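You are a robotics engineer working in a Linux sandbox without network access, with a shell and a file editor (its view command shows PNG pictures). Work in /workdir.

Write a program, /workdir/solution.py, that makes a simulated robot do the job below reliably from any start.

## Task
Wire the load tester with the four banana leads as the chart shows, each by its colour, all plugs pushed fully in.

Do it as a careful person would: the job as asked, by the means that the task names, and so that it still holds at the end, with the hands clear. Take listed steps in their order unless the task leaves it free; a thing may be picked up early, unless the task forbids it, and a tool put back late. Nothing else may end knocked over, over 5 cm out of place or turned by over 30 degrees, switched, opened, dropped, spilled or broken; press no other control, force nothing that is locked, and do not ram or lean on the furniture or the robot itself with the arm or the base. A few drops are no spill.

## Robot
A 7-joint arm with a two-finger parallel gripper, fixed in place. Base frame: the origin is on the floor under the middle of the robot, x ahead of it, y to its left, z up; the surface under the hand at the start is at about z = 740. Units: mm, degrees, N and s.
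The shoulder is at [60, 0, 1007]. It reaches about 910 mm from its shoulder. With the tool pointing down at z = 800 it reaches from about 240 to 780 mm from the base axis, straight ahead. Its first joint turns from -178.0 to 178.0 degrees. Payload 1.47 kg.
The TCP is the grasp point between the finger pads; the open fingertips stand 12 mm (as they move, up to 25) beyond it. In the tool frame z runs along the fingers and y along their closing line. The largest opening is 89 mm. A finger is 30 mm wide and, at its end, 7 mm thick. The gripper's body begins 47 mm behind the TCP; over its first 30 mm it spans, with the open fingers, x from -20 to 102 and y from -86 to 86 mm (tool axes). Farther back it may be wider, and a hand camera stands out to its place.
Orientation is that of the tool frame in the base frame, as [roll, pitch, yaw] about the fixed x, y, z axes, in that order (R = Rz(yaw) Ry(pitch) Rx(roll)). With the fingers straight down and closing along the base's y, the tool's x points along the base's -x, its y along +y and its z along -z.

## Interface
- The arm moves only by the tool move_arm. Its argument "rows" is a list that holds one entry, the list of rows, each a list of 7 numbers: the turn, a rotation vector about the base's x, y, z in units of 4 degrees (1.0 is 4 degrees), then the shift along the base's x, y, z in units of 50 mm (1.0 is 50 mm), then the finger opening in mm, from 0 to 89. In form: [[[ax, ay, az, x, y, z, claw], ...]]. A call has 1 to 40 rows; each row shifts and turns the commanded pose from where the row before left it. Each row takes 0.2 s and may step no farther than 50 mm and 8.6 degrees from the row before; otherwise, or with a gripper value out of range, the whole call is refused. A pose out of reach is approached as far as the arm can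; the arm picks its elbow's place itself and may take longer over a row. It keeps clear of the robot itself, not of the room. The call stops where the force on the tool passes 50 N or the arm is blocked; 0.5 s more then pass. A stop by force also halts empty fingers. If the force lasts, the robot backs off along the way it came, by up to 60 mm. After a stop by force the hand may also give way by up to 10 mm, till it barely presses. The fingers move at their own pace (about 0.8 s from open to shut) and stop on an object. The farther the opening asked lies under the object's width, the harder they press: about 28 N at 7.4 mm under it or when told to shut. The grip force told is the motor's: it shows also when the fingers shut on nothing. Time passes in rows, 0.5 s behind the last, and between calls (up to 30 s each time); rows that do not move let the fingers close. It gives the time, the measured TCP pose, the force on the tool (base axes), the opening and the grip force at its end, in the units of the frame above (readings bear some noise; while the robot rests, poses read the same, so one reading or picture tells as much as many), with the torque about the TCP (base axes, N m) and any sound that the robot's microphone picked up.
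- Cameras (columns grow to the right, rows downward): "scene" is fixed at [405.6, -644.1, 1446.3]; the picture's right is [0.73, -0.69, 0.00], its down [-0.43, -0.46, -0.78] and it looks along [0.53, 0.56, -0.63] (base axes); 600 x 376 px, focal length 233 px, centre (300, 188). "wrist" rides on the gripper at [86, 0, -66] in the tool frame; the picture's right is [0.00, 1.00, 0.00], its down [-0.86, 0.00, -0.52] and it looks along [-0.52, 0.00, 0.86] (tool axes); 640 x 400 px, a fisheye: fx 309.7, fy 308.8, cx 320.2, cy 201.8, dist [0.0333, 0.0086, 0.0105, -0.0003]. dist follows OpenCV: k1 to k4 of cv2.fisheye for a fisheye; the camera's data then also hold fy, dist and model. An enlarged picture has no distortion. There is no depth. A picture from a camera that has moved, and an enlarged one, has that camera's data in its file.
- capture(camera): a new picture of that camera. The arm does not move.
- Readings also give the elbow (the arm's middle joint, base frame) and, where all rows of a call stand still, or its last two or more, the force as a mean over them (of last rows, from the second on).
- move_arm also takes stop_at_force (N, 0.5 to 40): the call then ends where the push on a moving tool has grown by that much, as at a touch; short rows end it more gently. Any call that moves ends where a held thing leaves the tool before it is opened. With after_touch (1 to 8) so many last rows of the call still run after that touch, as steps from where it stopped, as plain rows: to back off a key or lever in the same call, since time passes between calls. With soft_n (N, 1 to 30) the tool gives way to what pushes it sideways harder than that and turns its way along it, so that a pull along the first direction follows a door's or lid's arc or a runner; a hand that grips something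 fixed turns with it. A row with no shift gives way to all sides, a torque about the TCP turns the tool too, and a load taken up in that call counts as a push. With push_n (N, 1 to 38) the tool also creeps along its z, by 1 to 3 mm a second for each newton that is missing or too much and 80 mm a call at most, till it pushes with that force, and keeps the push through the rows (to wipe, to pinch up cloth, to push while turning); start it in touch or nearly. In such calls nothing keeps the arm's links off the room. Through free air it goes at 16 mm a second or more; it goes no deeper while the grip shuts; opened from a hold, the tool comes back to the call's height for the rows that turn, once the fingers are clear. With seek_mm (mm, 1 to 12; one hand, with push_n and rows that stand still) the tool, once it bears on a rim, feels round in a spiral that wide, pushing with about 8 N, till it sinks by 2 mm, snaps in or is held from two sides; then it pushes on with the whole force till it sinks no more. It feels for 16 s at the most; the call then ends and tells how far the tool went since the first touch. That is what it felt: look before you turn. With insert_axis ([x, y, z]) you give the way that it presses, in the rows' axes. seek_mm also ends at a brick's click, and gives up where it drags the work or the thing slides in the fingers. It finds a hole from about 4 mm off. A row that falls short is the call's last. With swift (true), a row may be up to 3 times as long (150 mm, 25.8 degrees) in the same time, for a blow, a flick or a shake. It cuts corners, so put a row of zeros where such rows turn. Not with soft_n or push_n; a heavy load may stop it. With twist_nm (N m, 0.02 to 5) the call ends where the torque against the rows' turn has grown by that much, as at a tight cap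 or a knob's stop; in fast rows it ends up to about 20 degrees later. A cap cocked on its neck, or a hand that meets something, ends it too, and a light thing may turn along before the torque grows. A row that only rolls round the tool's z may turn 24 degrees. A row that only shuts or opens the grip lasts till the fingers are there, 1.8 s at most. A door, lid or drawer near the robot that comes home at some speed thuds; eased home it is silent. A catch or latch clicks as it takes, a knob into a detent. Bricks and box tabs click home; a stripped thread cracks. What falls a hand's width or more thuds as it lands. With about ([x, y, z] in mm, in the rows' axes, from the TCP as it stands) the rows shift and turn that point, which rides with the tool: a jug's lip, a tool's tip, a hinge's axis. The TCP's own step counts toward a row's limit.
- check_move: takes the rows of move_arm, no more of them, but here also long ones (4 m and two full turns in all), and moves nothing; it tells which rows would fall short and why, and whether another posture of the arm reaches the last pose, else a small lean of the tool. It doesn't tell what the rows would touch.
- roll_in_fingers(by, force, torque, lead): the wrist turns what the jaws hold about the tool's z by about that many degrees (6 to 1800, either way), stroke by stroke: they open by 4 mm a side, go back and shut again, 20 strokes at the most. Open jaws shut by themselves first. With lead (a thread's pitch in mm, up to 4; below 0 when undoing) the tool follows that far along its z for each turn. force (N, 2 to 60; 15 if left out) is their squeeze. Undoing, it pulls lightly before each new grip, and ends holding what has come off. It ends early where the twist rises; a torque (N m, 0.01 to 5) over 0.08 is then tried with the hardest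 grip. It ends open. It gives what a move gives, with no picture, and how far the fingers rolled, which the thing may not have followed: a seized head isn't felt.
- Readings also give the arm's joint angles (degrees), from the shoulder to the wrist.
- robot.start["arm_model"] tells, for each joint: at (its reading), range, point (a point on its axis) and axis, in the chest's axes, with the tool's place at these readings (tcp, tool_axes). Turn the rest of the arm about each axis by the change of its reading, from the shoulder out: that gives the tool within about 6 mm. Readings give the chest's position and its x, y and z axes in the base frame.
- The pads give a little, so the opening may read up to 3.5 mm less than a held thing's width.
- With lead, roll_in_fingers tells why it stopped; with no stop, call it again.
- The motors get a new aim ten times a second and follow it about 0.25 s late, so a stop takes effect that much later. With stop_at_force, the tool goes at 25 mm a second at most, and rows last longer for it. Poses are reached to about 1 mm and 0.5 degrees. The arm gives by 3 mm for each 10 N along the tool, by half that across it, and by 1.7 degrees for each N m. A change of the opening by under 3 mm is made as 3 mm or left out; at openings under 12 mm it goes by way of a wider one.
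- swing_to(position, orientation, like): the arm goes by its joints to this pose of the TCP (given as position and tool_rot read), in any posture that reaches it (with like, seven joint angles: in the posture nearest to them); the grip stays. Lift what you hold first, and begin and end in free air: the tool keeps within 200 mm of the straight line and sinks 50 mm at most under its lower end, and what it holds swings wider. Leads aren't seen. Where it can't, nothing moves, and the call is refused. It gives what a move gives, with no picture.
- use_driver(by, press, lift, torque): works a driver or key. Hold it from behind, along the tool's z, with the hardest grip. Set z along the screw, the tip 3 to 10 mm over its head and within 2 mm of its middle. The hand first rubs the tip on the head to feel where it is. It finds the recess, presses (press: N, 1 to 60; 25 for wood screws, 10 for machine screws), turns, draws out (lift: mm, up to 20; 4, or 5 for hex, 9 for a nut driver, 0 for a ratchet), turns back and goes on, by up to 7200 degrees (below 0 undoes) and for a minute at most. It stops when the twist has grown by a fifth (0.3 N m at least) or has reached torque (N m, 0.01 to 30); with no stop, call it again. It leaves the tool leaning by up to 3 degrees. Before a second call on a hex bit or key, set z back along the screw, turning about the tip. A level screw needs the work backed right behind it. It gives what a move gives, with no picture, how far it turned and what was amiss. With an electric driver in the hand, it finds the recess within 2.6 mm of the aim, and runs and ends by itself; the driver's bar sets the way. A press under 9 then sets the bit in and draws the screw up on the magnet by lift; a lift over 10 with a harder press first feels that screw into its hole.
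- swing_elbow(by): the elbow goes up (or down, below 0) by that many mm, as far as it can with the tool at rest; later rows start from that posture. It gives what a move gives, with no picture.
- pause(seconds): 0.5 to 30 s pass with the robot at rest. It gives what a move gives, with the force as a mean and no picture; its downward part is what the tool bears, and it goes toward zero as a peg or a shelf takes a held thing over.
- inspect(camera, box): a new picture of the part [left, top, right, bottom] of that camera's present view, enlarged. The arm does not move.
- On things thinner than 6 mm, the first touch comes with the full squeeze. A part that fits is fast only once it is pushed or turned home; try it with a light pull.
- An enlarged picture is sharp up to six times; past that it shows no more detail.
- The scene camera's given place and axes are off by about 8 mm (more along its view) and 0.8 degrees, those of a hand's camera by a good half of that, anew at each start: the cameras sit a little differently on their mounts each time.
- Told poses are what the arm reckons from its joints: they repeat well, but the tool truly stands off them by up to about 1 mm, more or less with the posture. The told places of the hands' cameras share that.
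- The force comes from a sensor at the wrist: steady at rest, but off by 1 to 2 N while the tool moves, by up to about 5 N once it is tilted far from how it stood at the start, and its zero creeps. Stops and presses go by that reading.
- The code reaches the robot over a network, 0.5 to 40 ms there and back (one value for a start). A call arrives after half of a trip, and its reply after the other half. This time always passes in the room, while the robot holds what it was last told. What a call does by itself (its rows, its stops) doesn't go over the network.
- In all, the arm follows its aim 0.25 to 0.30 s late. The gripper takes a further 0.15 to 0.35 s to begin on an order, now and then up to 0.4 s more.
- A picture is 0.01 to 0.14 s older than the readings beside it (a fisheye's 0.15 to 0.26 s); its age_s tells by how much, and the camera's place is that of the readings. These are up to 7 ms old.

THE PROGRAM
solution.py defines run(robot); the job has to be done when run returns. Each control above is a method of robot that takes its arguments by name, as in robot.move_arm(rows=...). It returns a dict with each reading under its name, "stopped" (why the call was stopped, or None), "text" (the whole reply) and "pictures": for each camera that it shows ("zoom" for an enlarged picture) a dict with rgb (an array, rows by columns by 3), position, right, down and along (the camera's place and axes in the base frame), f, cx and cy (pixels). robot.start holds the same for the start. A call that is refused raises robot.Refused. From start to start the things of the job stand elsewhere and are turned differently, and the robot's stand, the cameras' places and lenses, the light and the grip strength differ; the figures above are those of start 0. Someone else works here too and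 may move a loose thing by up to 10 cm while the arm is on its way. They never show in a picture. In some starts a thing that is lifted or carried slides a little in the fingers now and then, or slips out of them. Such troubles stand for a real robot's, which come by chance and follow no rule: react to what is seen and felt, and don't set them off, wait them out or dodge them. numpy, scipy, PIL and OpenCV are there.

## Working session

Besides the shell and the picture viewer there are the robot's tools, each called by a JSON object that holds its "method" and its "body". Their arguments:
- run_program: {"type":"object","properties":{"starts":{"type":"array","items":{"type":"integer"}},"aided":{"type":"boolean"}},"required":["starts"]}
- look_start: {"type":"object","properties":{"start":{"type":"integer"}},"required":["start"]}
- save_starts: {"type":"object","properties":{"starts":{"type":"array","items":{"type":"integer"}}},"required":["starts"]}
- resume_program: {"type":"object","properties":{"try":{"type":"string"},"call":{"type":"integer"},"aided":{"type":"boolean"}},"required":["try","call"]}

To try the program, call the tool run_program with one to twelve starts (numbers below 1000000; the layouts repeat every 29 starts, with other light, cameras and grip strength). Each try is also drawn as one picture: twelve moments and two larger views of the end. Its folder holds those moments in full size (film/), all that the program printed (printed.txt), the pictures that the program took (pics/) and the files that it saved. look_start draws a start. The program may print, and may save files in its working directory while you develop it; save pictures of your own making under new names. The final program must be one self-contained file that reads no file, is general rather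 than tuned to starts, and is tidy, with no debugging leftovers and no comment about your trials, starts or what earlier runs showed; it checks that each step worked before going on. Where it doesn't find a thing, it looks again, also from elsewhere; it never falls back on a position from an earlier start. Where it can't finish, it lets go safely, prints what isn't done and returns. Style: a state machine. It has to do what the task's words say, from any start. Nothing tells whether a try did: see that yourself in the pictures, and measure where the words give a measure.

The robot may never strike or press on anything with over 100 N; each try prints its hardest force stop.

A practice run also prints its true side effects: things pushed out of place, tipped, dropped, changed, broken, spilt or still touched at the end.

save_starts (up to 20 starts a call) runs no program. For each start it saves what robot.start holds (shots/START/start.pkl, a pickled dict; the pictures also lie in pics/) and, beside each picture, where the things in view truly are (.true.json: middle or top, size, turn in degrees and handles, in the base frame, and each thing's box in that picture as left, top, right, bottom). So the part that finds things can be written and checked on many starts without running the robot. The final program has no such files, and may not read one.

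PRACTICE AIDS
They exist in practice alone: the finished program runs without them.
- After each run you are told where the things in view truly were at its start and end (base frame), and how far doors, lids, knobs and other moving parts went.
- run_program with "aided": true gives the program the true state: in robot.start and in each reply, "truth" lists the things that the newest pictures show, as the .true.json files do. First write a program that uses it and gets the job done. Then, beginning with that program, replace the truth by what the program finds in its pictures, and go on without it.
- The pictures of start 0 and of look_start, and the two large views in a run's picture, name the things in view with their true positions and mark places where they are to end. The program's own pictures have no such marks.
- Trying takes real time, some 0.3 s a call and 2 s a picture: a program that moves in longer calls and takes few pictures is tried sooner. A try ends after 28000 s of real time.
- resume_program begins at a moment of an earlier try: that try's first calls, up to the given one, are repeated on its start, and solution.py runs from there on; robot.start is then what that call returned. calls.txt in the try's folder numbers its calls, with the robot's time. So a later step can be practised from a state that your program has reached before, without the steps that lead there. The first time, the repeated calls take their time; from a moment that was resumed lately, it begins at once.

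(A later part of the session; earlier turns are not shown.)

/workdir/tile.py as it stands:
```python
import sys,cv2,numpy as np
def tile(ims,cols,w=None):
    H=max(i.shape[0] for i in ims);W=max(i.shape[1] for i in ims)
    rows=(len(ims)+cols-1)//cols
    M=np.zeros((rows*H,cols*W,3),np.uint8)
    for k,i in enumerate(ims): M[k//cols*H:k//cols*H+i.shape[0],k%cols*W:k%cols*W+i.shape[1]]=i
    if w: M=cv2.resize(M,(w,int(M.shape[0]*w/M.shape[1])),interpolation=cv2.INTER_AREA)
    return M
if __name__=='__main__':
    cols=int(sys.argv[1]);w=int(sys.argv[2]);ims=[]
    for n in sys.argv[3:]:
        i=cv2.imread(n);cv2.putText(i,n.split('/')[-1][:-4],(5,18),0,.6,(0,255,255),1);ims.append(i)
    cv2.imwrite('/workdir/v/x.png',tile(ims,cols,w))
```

```bash
cd /workdir; cat > lib1.py <<'E'
import numpy as np, cv2, pickle, time
from scipy.spatial.transform import Rotation as Rot
from scipy.optimize import least_squares
Z=np.array([0,0,1.])
R0=np.diag([-1.,1,-1])
def Rz(a): return Rot.from_euler('z',a,degrees=True).as_matrix()
def Ry(a): return Rot.from_euler('y',a,degrees=True).as_matrix()
def tool(head,tilt=0): return Rz(head)@Ry(-tilt)@R0
def rotvec(R): return np.degrees(Rot.from_matrix(R).as_rotvec())
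class Kin:
    def __init__(s,start):
        m=start['arm_model']; s.at=np.array(m['at']); s.ax=np.array(m['axis']); s.ax/=np.linalg.norm(s.ax,axis=1)[:,None]
        c=np.array(start['chest position']); s.pt=np.array(m['point'])+c; s.tcp=np.array(m['tcp'])+c; s.R=np.array(m['tool_axes']).T; s.rng=np.array(m['range'])
    def fk(s,q):
        R=np.eye(3);t=np.zeros(3)
        Rs=Rot.from_rotvec(s.ax*np.radians(q-s.at)[:,None]).as_matrix()
        for i in range(7):
            t=t+R@(s.pt[i]-Rs[i]@s.pt[i]);R=R@Rs[i]
        return R@s.tcp+t,R@s.R
    def ik(s,p,R,side):
        az=np.degrees(np.arctan2(p[1],p[0]-60))
        q0=np.array([az,25,0,100,0,50,side*130.])
        lo,hi=s.rng[:,0]+5,s.rng[:,1]-5
        lo[3]=15
        def f(q):
            a,b=s.fk(q)
            return np.r_[a-p,300*Rot.from_matrix(b@R.T).as_rotvec(),0.01*q[2],.002*(q[6]-side*90)]
        r=least_squares(f,q0,bounds=(lo,hi),max_nfev=60)
        return r.x,np.linalg.norm(r.fun[:6])
class Arm:
    def __init__(s,robot):
        s.r=robot; s.last=robot.start; s.grip=float(min(89,robot.start['grip_width'])); s.cp=s.p; s.cR=s.R; s.heard=''
    @property
    def p(s): return np.array(s.last['position'],float)
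    @property
    def R(s): return Rot.from_euler('xyz',s.last['tool_rot'],degrees=True).as_matrix()
    @property
    def F(s): return np.array(s.last.get('mean force',s.last['force']),float)
    def go(s,p=None,R=None,grip=None,step=30,hold=0,quiet=False,**kw):
        p=s.cp if p is None else np.array(p,float); R=s.cR if R is None else R
        if grip is not None: s.grip=grip
        d=p-s.cp; w=rotvec(R@s.cR.T)
        n=int(max(1,np.ceil(np.linalg.norm(d)/step),np.ceil(np.linalg.norm(w)/8)))
        rows=[[*(w/n/4),*(d/n/50),s.grip]]*n+[[0]*6+[s.grip]]*hold
        rows=[[float(x) for x in r] for r in rows]
        s.last=s.r.move_arm(rows=[rows],**kw)
        s.cp,s.cR=p,R
        if s.last['stopped']: s.cp=s.p
        if 'push_n' in kw: s.cp,s.cR=s.p,s.R
        s.heard=[l for l in s.last['text'].split('\n') if l.startswith('heard')]
        if not quiet: print('go',p.round(1),'err',(s.p-p).round(1),rotvec(s.R@R.T).round(1),'F',s.last['force'],'w',s.last['grip_width'],(s.last['stopped'] or '')[:70],s.heard or '','J',s.last['joint angles'][2],s.last['joint angles'][6],'t',s.last['clock'])
        return s.last
    def save(s,rep,name):
        pickle.dump({k:v for k,v in rep.items()}|{'arm':{k:v for k,v in s.last.items() if k!='pictures'}},open(name+'.pkl','wb'))
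        for c,pic in rep['pictures'].items():
            cv2.imwrite(f'{name}.png',pic['rgb'][...,::-1])
        return rep
    def snap(s,name,cam='wrist'): return s.save(s.r.capture(camera=cam),name)
    def zoom(s,name,box,cam='wrist'): return s.save(s.r.inspect(camera=cam,box=box),name)
E
cat lib1.py > solution.py; cat >> solution.py <<'E'
SV=[202.5,142.5,87.5,27.5,-27.5,-87.5,-142.5,-202.5]
def run(robot):
    a=Arm(robot);kin=Kin(robot.start)
    H=45;u=Rz(H)[:,0];v=Rz(H)[:,1];O=615*u-162.8*v+780*Z;B=np.array([u,v,Z])
    view=O-u*110+Z*190
    q,e=kin.ik(view,tool(H),1)
    a.last=robot.swing_to(position=[float(x) for x in view],orientation=[180.,0.,H-180.],like=[float(x) for x in q]);a.cp=view;a.cR=tool(H)
    print(a.last['text'])
    for n,(col,pick,sock) in enumerate((('red',max,1),('red',max,2),('yellow',min,7),('yellow',min,3),('blue',min,6),('blue',min,5),('black',max,0),('black',max,4))):
        a.go(view,tool(H),grip=89)
        T=a.snap(f'o{n}')['truth']
        print([(t['name'][:3],(B@(t['centre']-O)).round().tolist(),t['yaw']-90-H,t['tilt']) for t in T if 'banana plug' in t['name']])
        t=pick([t for t in T if t['name']==col+' banana plug' and t['centre'][2]<770],key=lambda t:np.array(t['centre'])@v)
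        P=np.array(t['centre']);h=H+(t['yaw']-90-H+90)%180-90;d=Rz(h)[:,0];tilt=6
        R=tool(h,tilt);G=P-9*d-R[:,2]*20
        print('=====',col,P,h,sock)
        a.go(G+Z*75,R,grip=22,hold=1)
        a.zoom(f'a{n}',[200,130,440,370])
        a.go(G+Z*8)
        a.go(G-Z*8,step=2,stop_at_force=3)
        a.go(a.p+Z*1.2)
        a.go(grip=0,hold=1)
        off=a.R.T@(P-a.p); off[1]=0
        a.go(a.cp+Z*55,step=15)
        S=O+v*SV[sock];R=tool(H,tilt);C=S-28*u-R@off
        a.go(C-25*u+Z*20,R,step=20)
        a.go(C-14*u,R,step=20)
        a.zoom(f'p{n}',[260,240,380,360])
        F0=a.go(C-3*u,R,step=5,hold=3)['mean force']
        a.go(C+5*u,R,step=1.5,stop_at_force=3)
        if (a.p-C)@u<2.5:
            a.go(hold=3,push_n=5,seek_mm=4,insert_axis=[float(x) for x in u])
            a.go(R=R)
        a.go(hold=3,quiet=True)
        for k in range(40):
            F=a.F-F0;Fl=F-u*(F@u)
            a.go(a.cp+u*1.5+0.3*Fl+Z*.3,Rot.from_rotvec(np.radians(.7*rotvec(R@a.R.T))).as_matrix()@a.cR,hold=2,quiet=True)
            print('   ',(B@(a.p-C)).round(1),(B@(a.F-F0)).round(1),a.heard or '')
            if a.heard or (a.p-C)@u>21 or F@u<-36: break
        a.go(a.p+u*.5,R,hold=2)
        a.go(grip=20,hold=1)
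        a.go(a.cp+Z*50-u*8)
    a.go(view,tool(H),grip=89)
    T=a.snap('o8')['truth']
    print([(t['name'][:3],(B@(t['centre']-O)).round().tolist(),t['yaw']-90-H,t['tilt']) for t in T if 'banana plug' in t['name']])
E
```

```text
(no output)
```

{"method": "run_program", "body": {"starts": [0], "aided": true}}

```text
start 0: the program ran to its end; ended at 330 s after 257 calls; force stops 0; side effects: none; picture: runs/011_start0/film.png
truly, at the start (base frame, mm): blue banana lead middle [279.0, 287.0, 743.0]; blue banana plug middle [321.0, 405.0, 746.0], turned 148.0 degrees; blue banana plug middle [365.0, 377.0, 746.0], turned 148.0 degrees; red banana lead middle [370.0, 250.0, 743.0]; red banana plug middle [448.0, 348.0, 746.0], turned 130.0 degrees; red banana plug middle [481.0, 308.0, 746.0], turned 130.0 degrees; black banana lead middle [460.0, 151.0, 743.0]; black banana plug middle [516.0, 263.0, 746.0], turned 142.0 degrees; black banana plug middle [556.0, 231.0, 746.0], turned 142.0 degrees; yellow banana lead middle [547.0, 76.0, 743.0]; yellow banana plug middle [612.0, 183.0, 746.0], turned 137.0 degrees; yellow banana plug middle [650.0, 147.0, 746.0], turned 137.0 degrees; brass thumb nut middle [115.0, 433.0, 752.0], turned 135.0 degrees; orange terminal plug middle [170.0, 516.0, 759.0], turned 135.0 degrees; blue capacitor middle [211.0, 557.0, 772.0], turned 135.0 degrees; brass thumb nut middle [73.0, 476.0, 752.0], turned 135.0 degrees
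truly, at the end (base frame, mm): blue banana lead middle [470.0, 196.0, 752.0]; blue banana plug middle [340.0, 339.0, 746.0], turned -143.0 degrees; blue banana plug middle [642.0, 212.0, 780.0], turned 135.0 degrees; red banana lead middle [373.0, 315.0, 764.0]; red banana plug middle [440.0, 413.0, 780.0], turned 135.0 degrees; red banana plug middle [480.0, 374.0, 780.0], turned 135.0 degrees; black banana lead middle [407.0, 290.0, 770.0]; black banana plug middle [393.0, 449.0, 781.0], turned 137.0 degrees; black banana plug middle [561.0, 293.0, 780.0], turned 135.0 degrees; yellow banana lead middle [524.0, 179.0, 760.0]; yellow banana plug middle [522.0, 331.0, 780.0], turned 135.0 degrees; yellow banana plug middle [684.0, 168.0, 780.0], turned 135.0 degrees; wiring chart middle [680.0, 451.0, 873.0], turned -45.0 degrees
1.2 242.7 773.9] err [ 2.4 -0.1  0.9] [ 0.  -0.2 -0.2] F [0.1, -0.1, -0.2] w 22.1   J -41.2 169.9 t 294.4
go [561.2 242.7 757.9] err [1.8 0.9 8.8] [ 0.  -0.2 -0.2] F [0.1, -0.3, 0.5] w 22.1 stopped in row 6: the force on the tool changed by as much as was aske  J -40.3 169.5 t 296.2
go [563.  243.6 767.9] err [ 0.  -0.3 -0.2] [ 0.  -0.2 -0.1] F [0.1, -0.3, 0.1] w 22.1   J -40.4 169.5 t 296.9
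go [563.  243.6 767.9] err [ 0.  -0.3 -0.2] [ 0.  -0.2 -0.1] F [0.0, -0.4, 0.0] w 11.6   J -40.4 169.5 t 298.5
go [563.  243.6 822.9] err [ 0.4 -0.4 -0. ] [ 0.  -0.2 -0.2] F [0.5, 0.0, -0.3] w 11.6   J -45.9 173.2 t 299.9
go [525.5 256.4 821.7] err [ 0.1 -0.   0.9] [ 0.4 -0.1 -0.2] F [0.1, -0.1, -0.3] w 11.9   J -39.1 144.0 t 301.4
go [533.3 264.2 801.7] err [ 0.7  0.4 -0.4] [ 0.1 -0.1 -0.1] F [0.5, 0.0, -0.2] w 11.9   J -36.5 142.6 t 302.4
go [541.1 272.  801.7] err [0.1 0.4 0.2] [ 0.3 -0.1 -0.2] F [0.5, -0.3, 0.0] w 11.6   J -36.0 143.0 t 304.2
go [546.7 277.6 801.7] err [-1.5 -0.2 -0. ] [ 0.4 -0.1  0. ] F [-0.8, 1.8, -0.5] w 11.6 stopped in row 6: the force on the tool changed by as much as was aske  J -35.6 143.1 t 306.2
    [4.2 1.  0.1] [-1.7  1.8  0.3] 
    [5.4 1.2 0.6] [-3.2  0.8 -0.1] 
    [6.  1.1 0.4] [-4.6  1.2  0.2] 
    [6.9 1.1 0.2] [-5.7  1.4  0.7] 
    [8.  0.9 0.5] [-4.9  0.3 -0.7] 
    [10.3  0.9  0.2] [-4.9  0.4 -1.2] 
    [11.   0.9  0.3] [-5.3  0.5 -0.9] 
    [11.5  1.2  0.5] [-8.3  0.9  0.3] 
    [11.9  1.1  0.4] [-10.7   0.8   1.2] 
    [12.5  1.2  0.6] [-12.1   0.7   0.7] 
    [12.9  1.1  0.4] [-14.1   0.6   1.4] 
    [13.2  1.1  0.2] [-15.5   0.6   0.7] 
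    [14.8  1.1  0.3] [-15.1   0.2   0.1] 
    [15.9  1.1  0.3] [-15.   -0.1  -1.1] 
    [17.3  0.9  0.1] [-15.8   0.3  -0.8] ['heard: snap']
go [555.2 287.4 801.8] err [-0.4 -0.6 -0.2] [ 0.3 -0.1  0. ] F [-1.8, 0.8, 0.0] w 11.6   J -34.9 143.8 t 326.1
go [555.2 287.4 801.8] err [ 0.6 -1.4  0.5] [ 0.3 -0.1 -0.5] F [0.6, 0.1, -0.2] w 19.5   J -35.0 144.2 t 327.4
go [549.5 281.7 851.8] err [ 0.1 -0.8 -0.2] [ 0.3 -0.1 -0.5] F [0.4, -0.1, -0.2] w 19.5   J -38.8 147.4 t 328.6
go [472.2 242.  970. ] err [ 0.3 -0.7 -1.4] [ 0.2 -0.4 -0.2] F [0.3, 0.4, -0.5] w 88.4   J -46.2 164.4 t 330.1
[('blu', [-135.0, 162.0, -34.0], -278.0, 90), ('blu', [-11.0, -141.0, 0.0], 0.0, 90), ('red', [-12.0, 144.0, 0.0], 0.0, 90), ('red', [-11.0, 88.0, 0.0], 0.0, 90), ('bla', [-20.0, 202.0, 1.0], 2.0, 89), ('bla', [-11.0, -27.0, 0.0], 0.0, 90), ('yel', [-12.0, 28.0, 0.0], 0.0, 90), ('yel', [-13.0, -202.0, 0.0], 0.0, 90)]
```

```bash
cd /workdir; cd runs/011*; grep -E "=====|^\[|heard|stopped in row.*(sank|felt|gave)" printed.txt | cut -c1-420; python3 ../../tile.py 3 1920 o?.png
```

```text
[('blu', [-102.0, 222.0, -34.0], 13.0, 90), ('blu', [-90.0, 171.0, -34.0], 13.0, 90), ('red', [-52.0, 92.0, -34.0], -5.0, 90), ('red', [-57.0, 40.0, -34.0], -5.0, 90), ('bla', [-64.0, -16.0, -34.0], 7.0, 90), ('bla', [-59.0, -67.0, -34.0], 7.0, 90), ('yel', [-53.0, -141.0, -34.0], 2.0, 90), ('yel', [-51.0, -193.0, -34.0], 2.0, 90)]
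===== red [448. 348. 746.] 40.0 1
    [16.2  0.9  0.3] [-16.2   1.   -1.8] ['heard: snap']
[('blu', [-102.0, 222.0, -34.0], 13.0, 90), ('blu', [-90.0, 171.0, -34.0], 13.0, 90), ('red', [-12.0, 144.0, 0.0], 0.0, 90), ('red', [-56.0, 38.0, -34.0], -8.0, 90), ('bla', [-64.0, -16.0, -34.0], 7.0, 90), ('bla', [-59.0, -67.0, -34.0], 7.0, 90), ('yel', [-53.0, -141.0, -34.0], 2.0, 90), ('yel', [-51.0, -193.0, -34.0], 2.0, 90)]
===== red [483. 307. 746.] 37.0 2
    [16.4  0.9  0.6] [-8.1 -0.4  0.1] ['heard: snap']
[('blu', [-102.0, 222.0, -34.0], 13.0, 90), ('blu', [-90.0, 171.0, -34.0], 13.0, 90), ('red', [-12.0, 144.0, 0.0], 0.0, 90), ('red', [-11.0, 88.0, 0.0], 0.0, 90), ('bla', [-64.0, -16.0, -34.0], 7.0, 90), ('bla', [-59.0, -67.0, -34.0], 7.0, 90), ('yel', [-53.0, -141.0, -34.0], 2.0, 90), ('yel', [-51.0, -193.0, -34.0], 2.0, 90)]
===== yellow [650. 147. 746.] 47.0 7
    [15.5  1.2 -0.4] [-16.1   0.   -1.5] ['heard: snap']
[('blu', [-102.0, 222.0, -34.0], 13.0, 90), ('blu', [-90.0, 171.0, -34.0], 13.0, 90), ('red', [-12.0, 144.0, 0.0], 0.0, 90), ('red', [-11.0, 88.0, 0.0], 0.0, 90), ('bla', [-64.0, -16.0, -34.0], 7.0, 90), ('bla', [-59.0, -67.0, -34.0], 7.0, 90), ('yel', [-51.0, -139.0, -34.0], -1.0, 90), ('yel', [-13.0, -202.0, 0.0], 0.0, 90)]
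===== yellow [612. 185. 746.] 44.0 3
    [16.   1.2 -0.2] [-12.6   0.   -1.6] ['heard: snap']
[('blu', [-102.0, 222.0, -34.0], 13.0, 90), ('blu', [-90.0, 171.0, -34.0], 13.0, 90), ('red', [-12.0, 144.0, 0.0], 0.0, 90), ('red', [-11.0, 88.0, 0.0], 0.0, 90), ('bla', [-64.0, -16.0, -34.0], 7.0, 90), ('bla', [-59.0, -67.0, -34.0], 7.0, 90), ('yel', [-12.0, 28.0, 0.0], 0.0, 90), ('yel', [-13.0, -202.0, 0.0], 0.0, 90)]
===== blue [365. 377. 746.] 58.0 6
    [16.2  1.   0.1] [-9.8 -0.1 -0.5] ['heard: snap']
[('blu', [-138.0, 168.0, -34.0], -278.0, 90), ('blu', [-11.0, -141.0, 0.0], 0.0, 90), ('red', [-12.0, 144.0, 0.0], 0.0, 90), ('red', [-11.0, 88.0, 0.0], 0.0, 90), ('bla', [-64.0, -16.0, -34.0], 7.0, 90), ('bla', [-59.0, -67.0, -34.0], 7.0, 90), ('yel', [-12.0, 28.0, 0.0], 0.0, 90), ('yel', [-13.0, -202.0, 0.0], 0.0, 90)]
===== blue [334. 341. 746.] 127.0 5
[('blu', [-136.0, 169.0, -34.0], -276.0, 90), ('blu', [-11.0, -141.0, 0.0], 0.0, 90), ('red', [-12.0, 144.0, 0.0], -1.0, 90), ('red', [-11.0, 88.0, 0.0], 0.0, 90), ('bla', [-64.0, -16.0, -34.0], 7.0, 90), ('bla', [-59.0, -67.0, -34.0], 7.0, 90), ('yel', [-12.0, 28.0, 0.0], 0.0, 90), ('yel', [-13.0, -202.0, 0.0], 0.0, 90)]
===== black [516. 263. 746.] 52.0 0
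[('blu', [-135.0, 162.0, -34.0], -278.0, 90), ('blu', [-11.0, -141.0, 0.0], 0.0, 90), ('red', [-12.0, 144.0, 0.0], 0.0, 90), ('red', [-11.0, 88.0, 0.0], 0.0, 90), ('bla', [-20.0, 202.0, 1.0], 2.0, 88), ('bla', [-37.0, -68.0, -34.0], -33.0, 90), ('yel', [-12.0, 28.0, 0.0], 0.0, 90), ('yel', [-13.0, -202.0, 0.0], 0.0, 90)]
===== black [572. 245. 746.] 12.0 4
    [17.3  0.9  0.1] [-15.8   0.3  -0.8] ['heard: snap']
[('blu', [-135.0, 162.0, -34.0], -278.0, 90), ('blu', [-11.0, -141.0, 0.0], 0.0, 90), ('red', [-12.0, 144.0, 0.0], 0.0, 90), ('red', [-11.0, 88.0, 0.0], 0.0, 90), ('bla', [-20.0, 202.0, 1.0], 2.0, 89), ('bla', [-11.0, -27.0, 0.0], 0.0, 90), ('yel', [-12.0, 28.0, 0.0], 0.0, 90), ('yel', [-13.0, -202.0, 0.0], 0.0, 90)]
```

View /workdir/v/x.png

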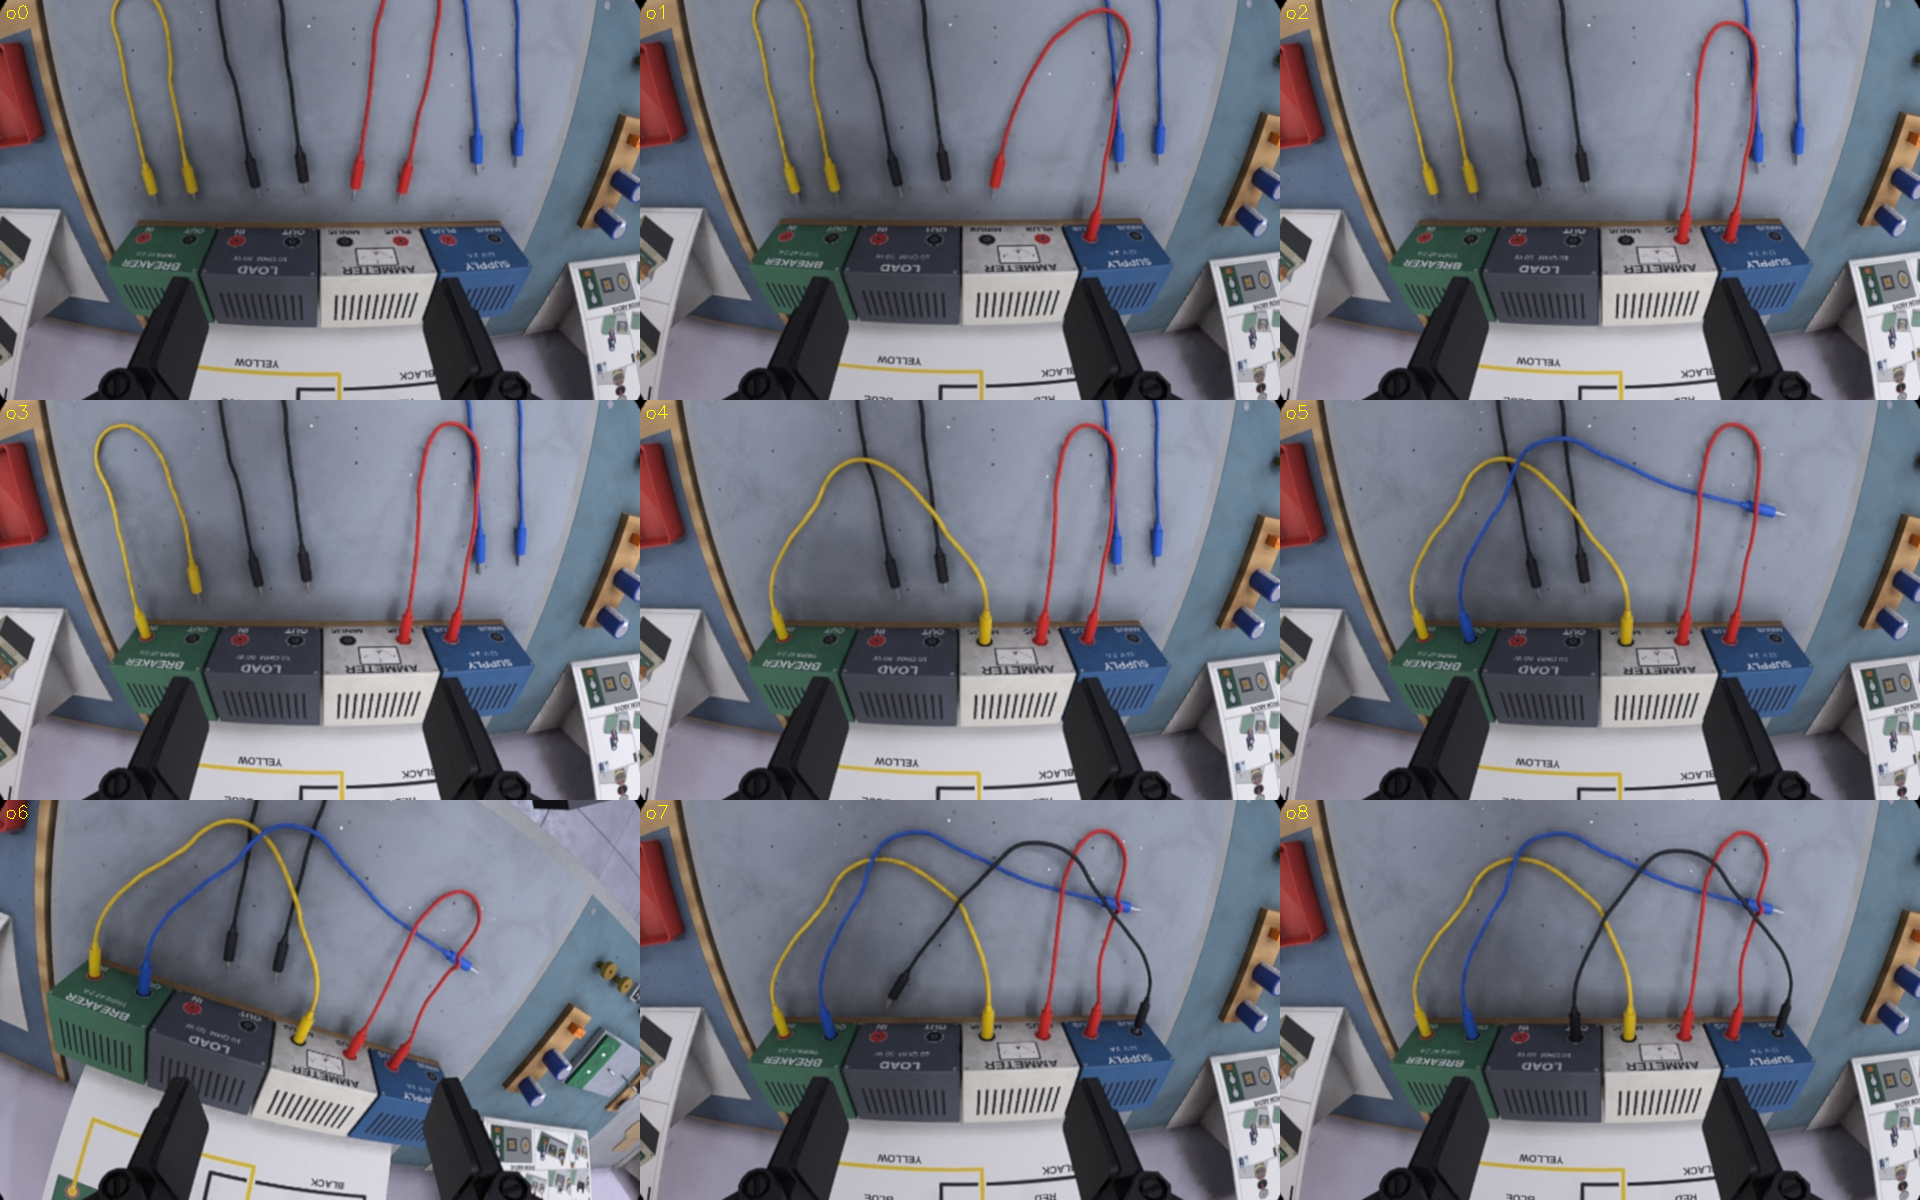

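```bash
cd /workdir; ls; cat lib1.py; cat geo.py; cat t2.py; cat tile.py; nproc; free -g
```

```text
geo.py
lib0.py
lib1.py
mont.py
pics
runs
shots
solution.py
start0
t1.py
t2.py
t3.py
testers.json
tile.py
v
import numpy as np, cv2, pickle, time
from scipy.spatial.transform import Rotation as Rot
from scipy.optimize import least_squares
Z=np.array([0,0,1.])
R0=np.diag([-1.,1,-1])
def Rz(a): return Rot.from_euler('z',a,degrees=True).as_matrix()
def Ry(a): return Rot.from_euler('y',a,degrees=True).as_matrix()
def tool(head,tilt=0): return Rz(head)@Ry(-tilt)@R0
def rotvec(R): return np.degrees(Rot.from_matrix(R).as_rotvec())
class Kin:
    def __init__(s,start):
        m=start['arm_model']; s.at=np.array(m['at']); s.ax=np.array(m['axis']); s.ax/=np.linalg.norm(s.ax,axis=1)[:,None]
        c=np.array(start['chest position']); s.pt=np.array(m['point'])+c; s.tcp=np.array(m['tcp'])+c; s.R=np.array(m['tool_axes']).T; s.rng=np.array(m['range'])
    def fk(s,q):
        R=np.eye(3);t=np.zeros(3)
        Rs=Rot.from_rotvec(s.ax*np.radians(q-s.at)[:,None]).as_matrix()
        for i in range(7):
            t=t+R@(s.pt[i]-Rs[i]@s.pt[i]);R=R@Rs[i]
        return R@s.tcp+t,R@s.R
    def ik(s,p,R,side):
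        az=np.degrees(np.arctan2(p[1],p[0]-60))
        q0=np.array([az,25,0,100,0,50,side*130.])
        lo,hi=s.rng[:,0]+5,s.rng[:,1]-5
        lo[3]=15
        def f(q):
            a,b=s.fk(q)
            return np.r_[a-p,300*Rot.from_matrix(b@R.T).as_rotvec(),0.01*q[2],.002*(q[6]-side*90)]
        r=least_squares(f,q0,bounds=(lo,hi),max_nfev=60)
        return r.x,np.linalg.norm(r.fun[:6])
class Arm:
    def __init__(s,robot):
        s.r=robot; s.last=robot.start; s.grip=float(min(89,robot.start['grip_width'])); s.cp=s.p; s.cR=s.R; s.heard=''
    @property
    def p(s): return np.array(s.last['position'],float)
    @property
    def R(s): return Rot.from_euler('xyz',s.last['tool_rot'],degrees=True).as_matrix()
    @property
    def F(s): return np.array(s.last.get('mean force',s.last['force']),float)
    def go(s,p=None,R=None,grip=None,step=30,hold=0,quiet=False,**kw):
        p=s.cp if p is None else np.array(p,float); R=s.cR if R is None else R
        if grip is not None: s.grip=grip
        d=p-s.cp; w=rotvec(R@s.cR.T)
        n=int(max(1,np.ceil(np.linalg.norm(d)/step),np.ceil(np.linalg.norm(w)/8)))
        rows=[[*(w/n/4),*(d/n/50),s.grip]]*n+[[0]*6+[s.grip]]*hold
        rows=[[float(x) for x in r] for r in rows]
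        s.last=s.r.move_arm(rows=[rows],**kw)
        s.cp,s.cR=p,R
        if s.last['stopped']: s.cp=s.p
        if 'push_n' in kw: s.cp,s.cR=s.p,s.R
        s.heard=[l for l in s.last['text'].split('\n') if l.startswith('heard')]
        if not quiet: print('go',p.round(1),'err',(s.p-p).round(1),rotvec(s.R@R.T).round(1),'F',s.last['force'],'w',s.last['grip_width'],(s.last['stopped'] or '')[:70],s.heard or '','J',s.last['joint angles'][2],s.last['joint angles'][6],'t',s.last['clock'])
        return s.last
    def save(s,rep,name):
        pickle.dump({k:v for k,v in rep.items()}|{'arm':{k:v for k,v in s.last.items() if k!='pictures'}},open(name+'.pkl','wb'))
        for c,pic in rep['pictures'].items():
            cv2.imwrite(f'{name}.png',pic['rgb'][...,::-1])
        return rep
    def snap(s,name,cam='wrist'): return s.save(s.r.capture(camera=cam),name)
    def zoom(s,name,box,cam='wrist'): return s.save(s.r.inspect(camera=cam,box=box),name)
import numpy as np, cv2, pickle
def load(n):
    d=pickle.load(open(n,'rb')); return list(d['pictures'].values())[0]
def axes(p): return np.array([p['right'],p['down'],p['along']],float).T
def rays(p,uv):
    uv=np.atleast_2d(np.array(uv,float))
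    x=(uv[:,0]-p['cx'])/p['f']; y=(uv[:,1]-p['cy'])/p.get('fy',p['f'])
    if p.get('model')=='fisheye':
        r=np.hypot(x,y); th=r.copy(); k=p['dist']
        for _ in range(10): th=r/(1+k[0]*th**2+k[1]*th**4+k[2]*th**6+k[3]*th**8)
        s=np.sin(th)/np.maximum(r,1e-9); d=np.c_[x*s,y*s,np.cos(th)]
    else: d=np.c_[x,y,np.ones_like(x)]; d/=np.linalg.norm(d,axis=1)[:,None]
    return d@axes(p).T
def proj(p,X):
    c=(np.array(X,float)-p['position'])@axes(p)
    if p.get('model')=='fisheye':
        r=np.hypot(c[...,0],c[...,1]); th=np.arctan2(r,c[...,2]); k=p['dist']
        s=th*(1+k[0]*th**2+k[1]*th**4+k[2]*th**6+k[3]*th**8)/np.maximum(r,1e-9)
    else: s=1/c[...,2]
    return np.stack([c[...,0]*s*p['f']+p['cx'],c[...,1]*s*p.get('fy',p['f'])+p['cy']],-1)
def tri(obs):
    A=np.zeros((3,3));b=np.zeros(3)
    for p,uv in obs:
        d=rays(p,uv)[0];M=np.eye(3)-np.outer(d,d);A+=M;b+=M@p['position']
    X=np.linalg.solve(A,b)
    return X,[np.round(proj(p,X)-uv,1) for p,uv in obs]
from geo import *
import sys,time,json
MODC=np.array([172.5,57.5,-57.5,-172.5])
def fingers_free(p,shape):
    m=np.ones(shape,np.uint8)
    if p.get('model')=='fisheye':
        g=p['rgb'].max(2)<50
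        g[:230]=0
        m[cv2.dilate(cv2.morphologyEx(g.astype(np.uint8),cv2.MORPH_OPEN,np.ones((9,9))),np.ones((7,7)))>0]=0
    return m
def classes(p):
    im=cv2.GaussianBlur(p['rgb'].astype(np.float32),(0,0),0.8)+4
    L=np.log(im); ch=L-L.mean(2,keepdims=True)
    ch-=np.median(ch.reshape(-1,3),0)
    lum=L.mean(2)-np.percentile(L.mean(2),75)
    r,g,b=ch[...,0],ch[...,1],ch[...,2]
    s=lambda x:np.clip(x,0,1)
    sat=np.linalg.norm(ch,axis=2)
    blue=s((b-r-.3)/.25)*s((b-g-.1)/.1)
    green=s((g-r-.15)/.15)*s((g-b-.1)/.1)
    white=s((lum+.15)/.2)*s((.3-sat)/.1)
    grey=s((-lum-.3)/.2)*s((.3-sat)/.1)*s((lum+1.5)/.3)
    return np.dstack([blue,white,grey,green]).astype(np.float32)
def coarse(pics,res=6.):
    xs=np.arange(-600,1150,res);ys=np.arange(-1100,1100,res)
    X=np.dstack([*np.meshgrid(xs,ys),np.full((len(ys),len(xs)),832.)])
    S=np.zeros(X.shape[:2]+(4,),np.float32);V=np.zeros(X.shape[:2],np.float32)
    for p in pics:
        uv=proj(p,X).astype(np.float32); uv[((X-p['position'])@p['along'])<50]=-9
        ok=cv2.remap(fingers_free(p,p['rgb'].shape[:2]),uv[...,0],uv[...,1],cv2.INTER_NEAREST).astype(np.float32)
        S+=cv2.remap(classes(p),uv[...,0],uv[...,1],cv2.INTER_LINEAR)*ok[...,None];V+=ok
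    S/=np.maximum(V,1)[...,None]
    n=int(250/res);gy,gx=np.mgrid[-n:n+1,-n:n+1]*res
    az=np.degrees(np.arctan2(X[...,1],X[...,0]))
    out=[]
    for h in np.arange(-180,180,4.):
        c,s=np.cos(np.radians(h)),np.sin(np.radians(h))
        a,b=gx*c+gy*s,-gx*s+gy*c
        ok=np.abs((az-h+180)%360-180)<75
        if not ok.any(): continue
        sc=1
        for k in range(4):
            K=((np.abs(b-MODC[k])<56)&(np.abs(a-40)<40)).astype(np.float32)
            sc=sc*(cv2.filter2D(S[...,k],-1,K/K.sum(),borderType=cv2.BORDER_CONSTANT)+.05)
        sc=sc*ok;i=np.unravel_index(sc.argmax(),sc.shape);out.append((sc[i]**.25,X[i][0],X[i][1],h))
    out.sort(reverse=True)
    return out
if __name__=='__main__':
  res={}
  for s in range(19):
    d=pickle.load(open(f'shots/{s}/start.pkl','rb'));P=d['pictures'];t=time.time()
    o=coarse([P['scene'],P['wrist']]);t=time.time()-t
    sec=[x for x in o if np.hypot(x[1]-o[0][1],x[2]-o[0][2])>60 or abs(x[3]-o[0][3])>25][0]
    print(s,np.round(o[0],2),np.round(sec,2),'| scene',np.round(coarse([P['scene']])[0],2),'wrist',np.round(coarse([P['wrist']])[0],2),round(t,1))
    res[s]=[float(x) for x in o[0][1:]]
  json.dump(res,open('testers.json','w'))
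import sys,cv2,numpy as np
def tile(ims,cols,w=None):
    H=max(i.shape[0] for i in ims);W=max(i.shape[1] for i in ims)
    rows=(len(ims)+cols-1)//cols
    M=np.zeros((rows*H,cols*W,3),np.uint8)
    for k,i in enumerate(ims): M[k//cols*H:k//cols*H+i.shape[0],k%cols*W:k%cols*W+i.shape[1]]=i
    if w: M=cv2.resize(M,(w,int(M.shape[0]*w/M.shape[1])),interpolation=cv2.INTER_AREA)
    return M
if __name__=='__main__':
    cols=int(sys.argv[1]);w=int(sys.argv[2]);ims=[]
    for n in sys.argv[3:]:
        i=cv2.imread(n);cv2.putText(i,n.split('/')[-1][:-4],(5,18),0,.6,(0,255,255),1);ims.append(i)
    cv2.imwrite('/workdir/v/x.png',tile(ims,cols,w))
2
               total        used        free      shared  buff/cache   available
Mem:               3           0           3           0           0           3
Swap:              0           0           0
```

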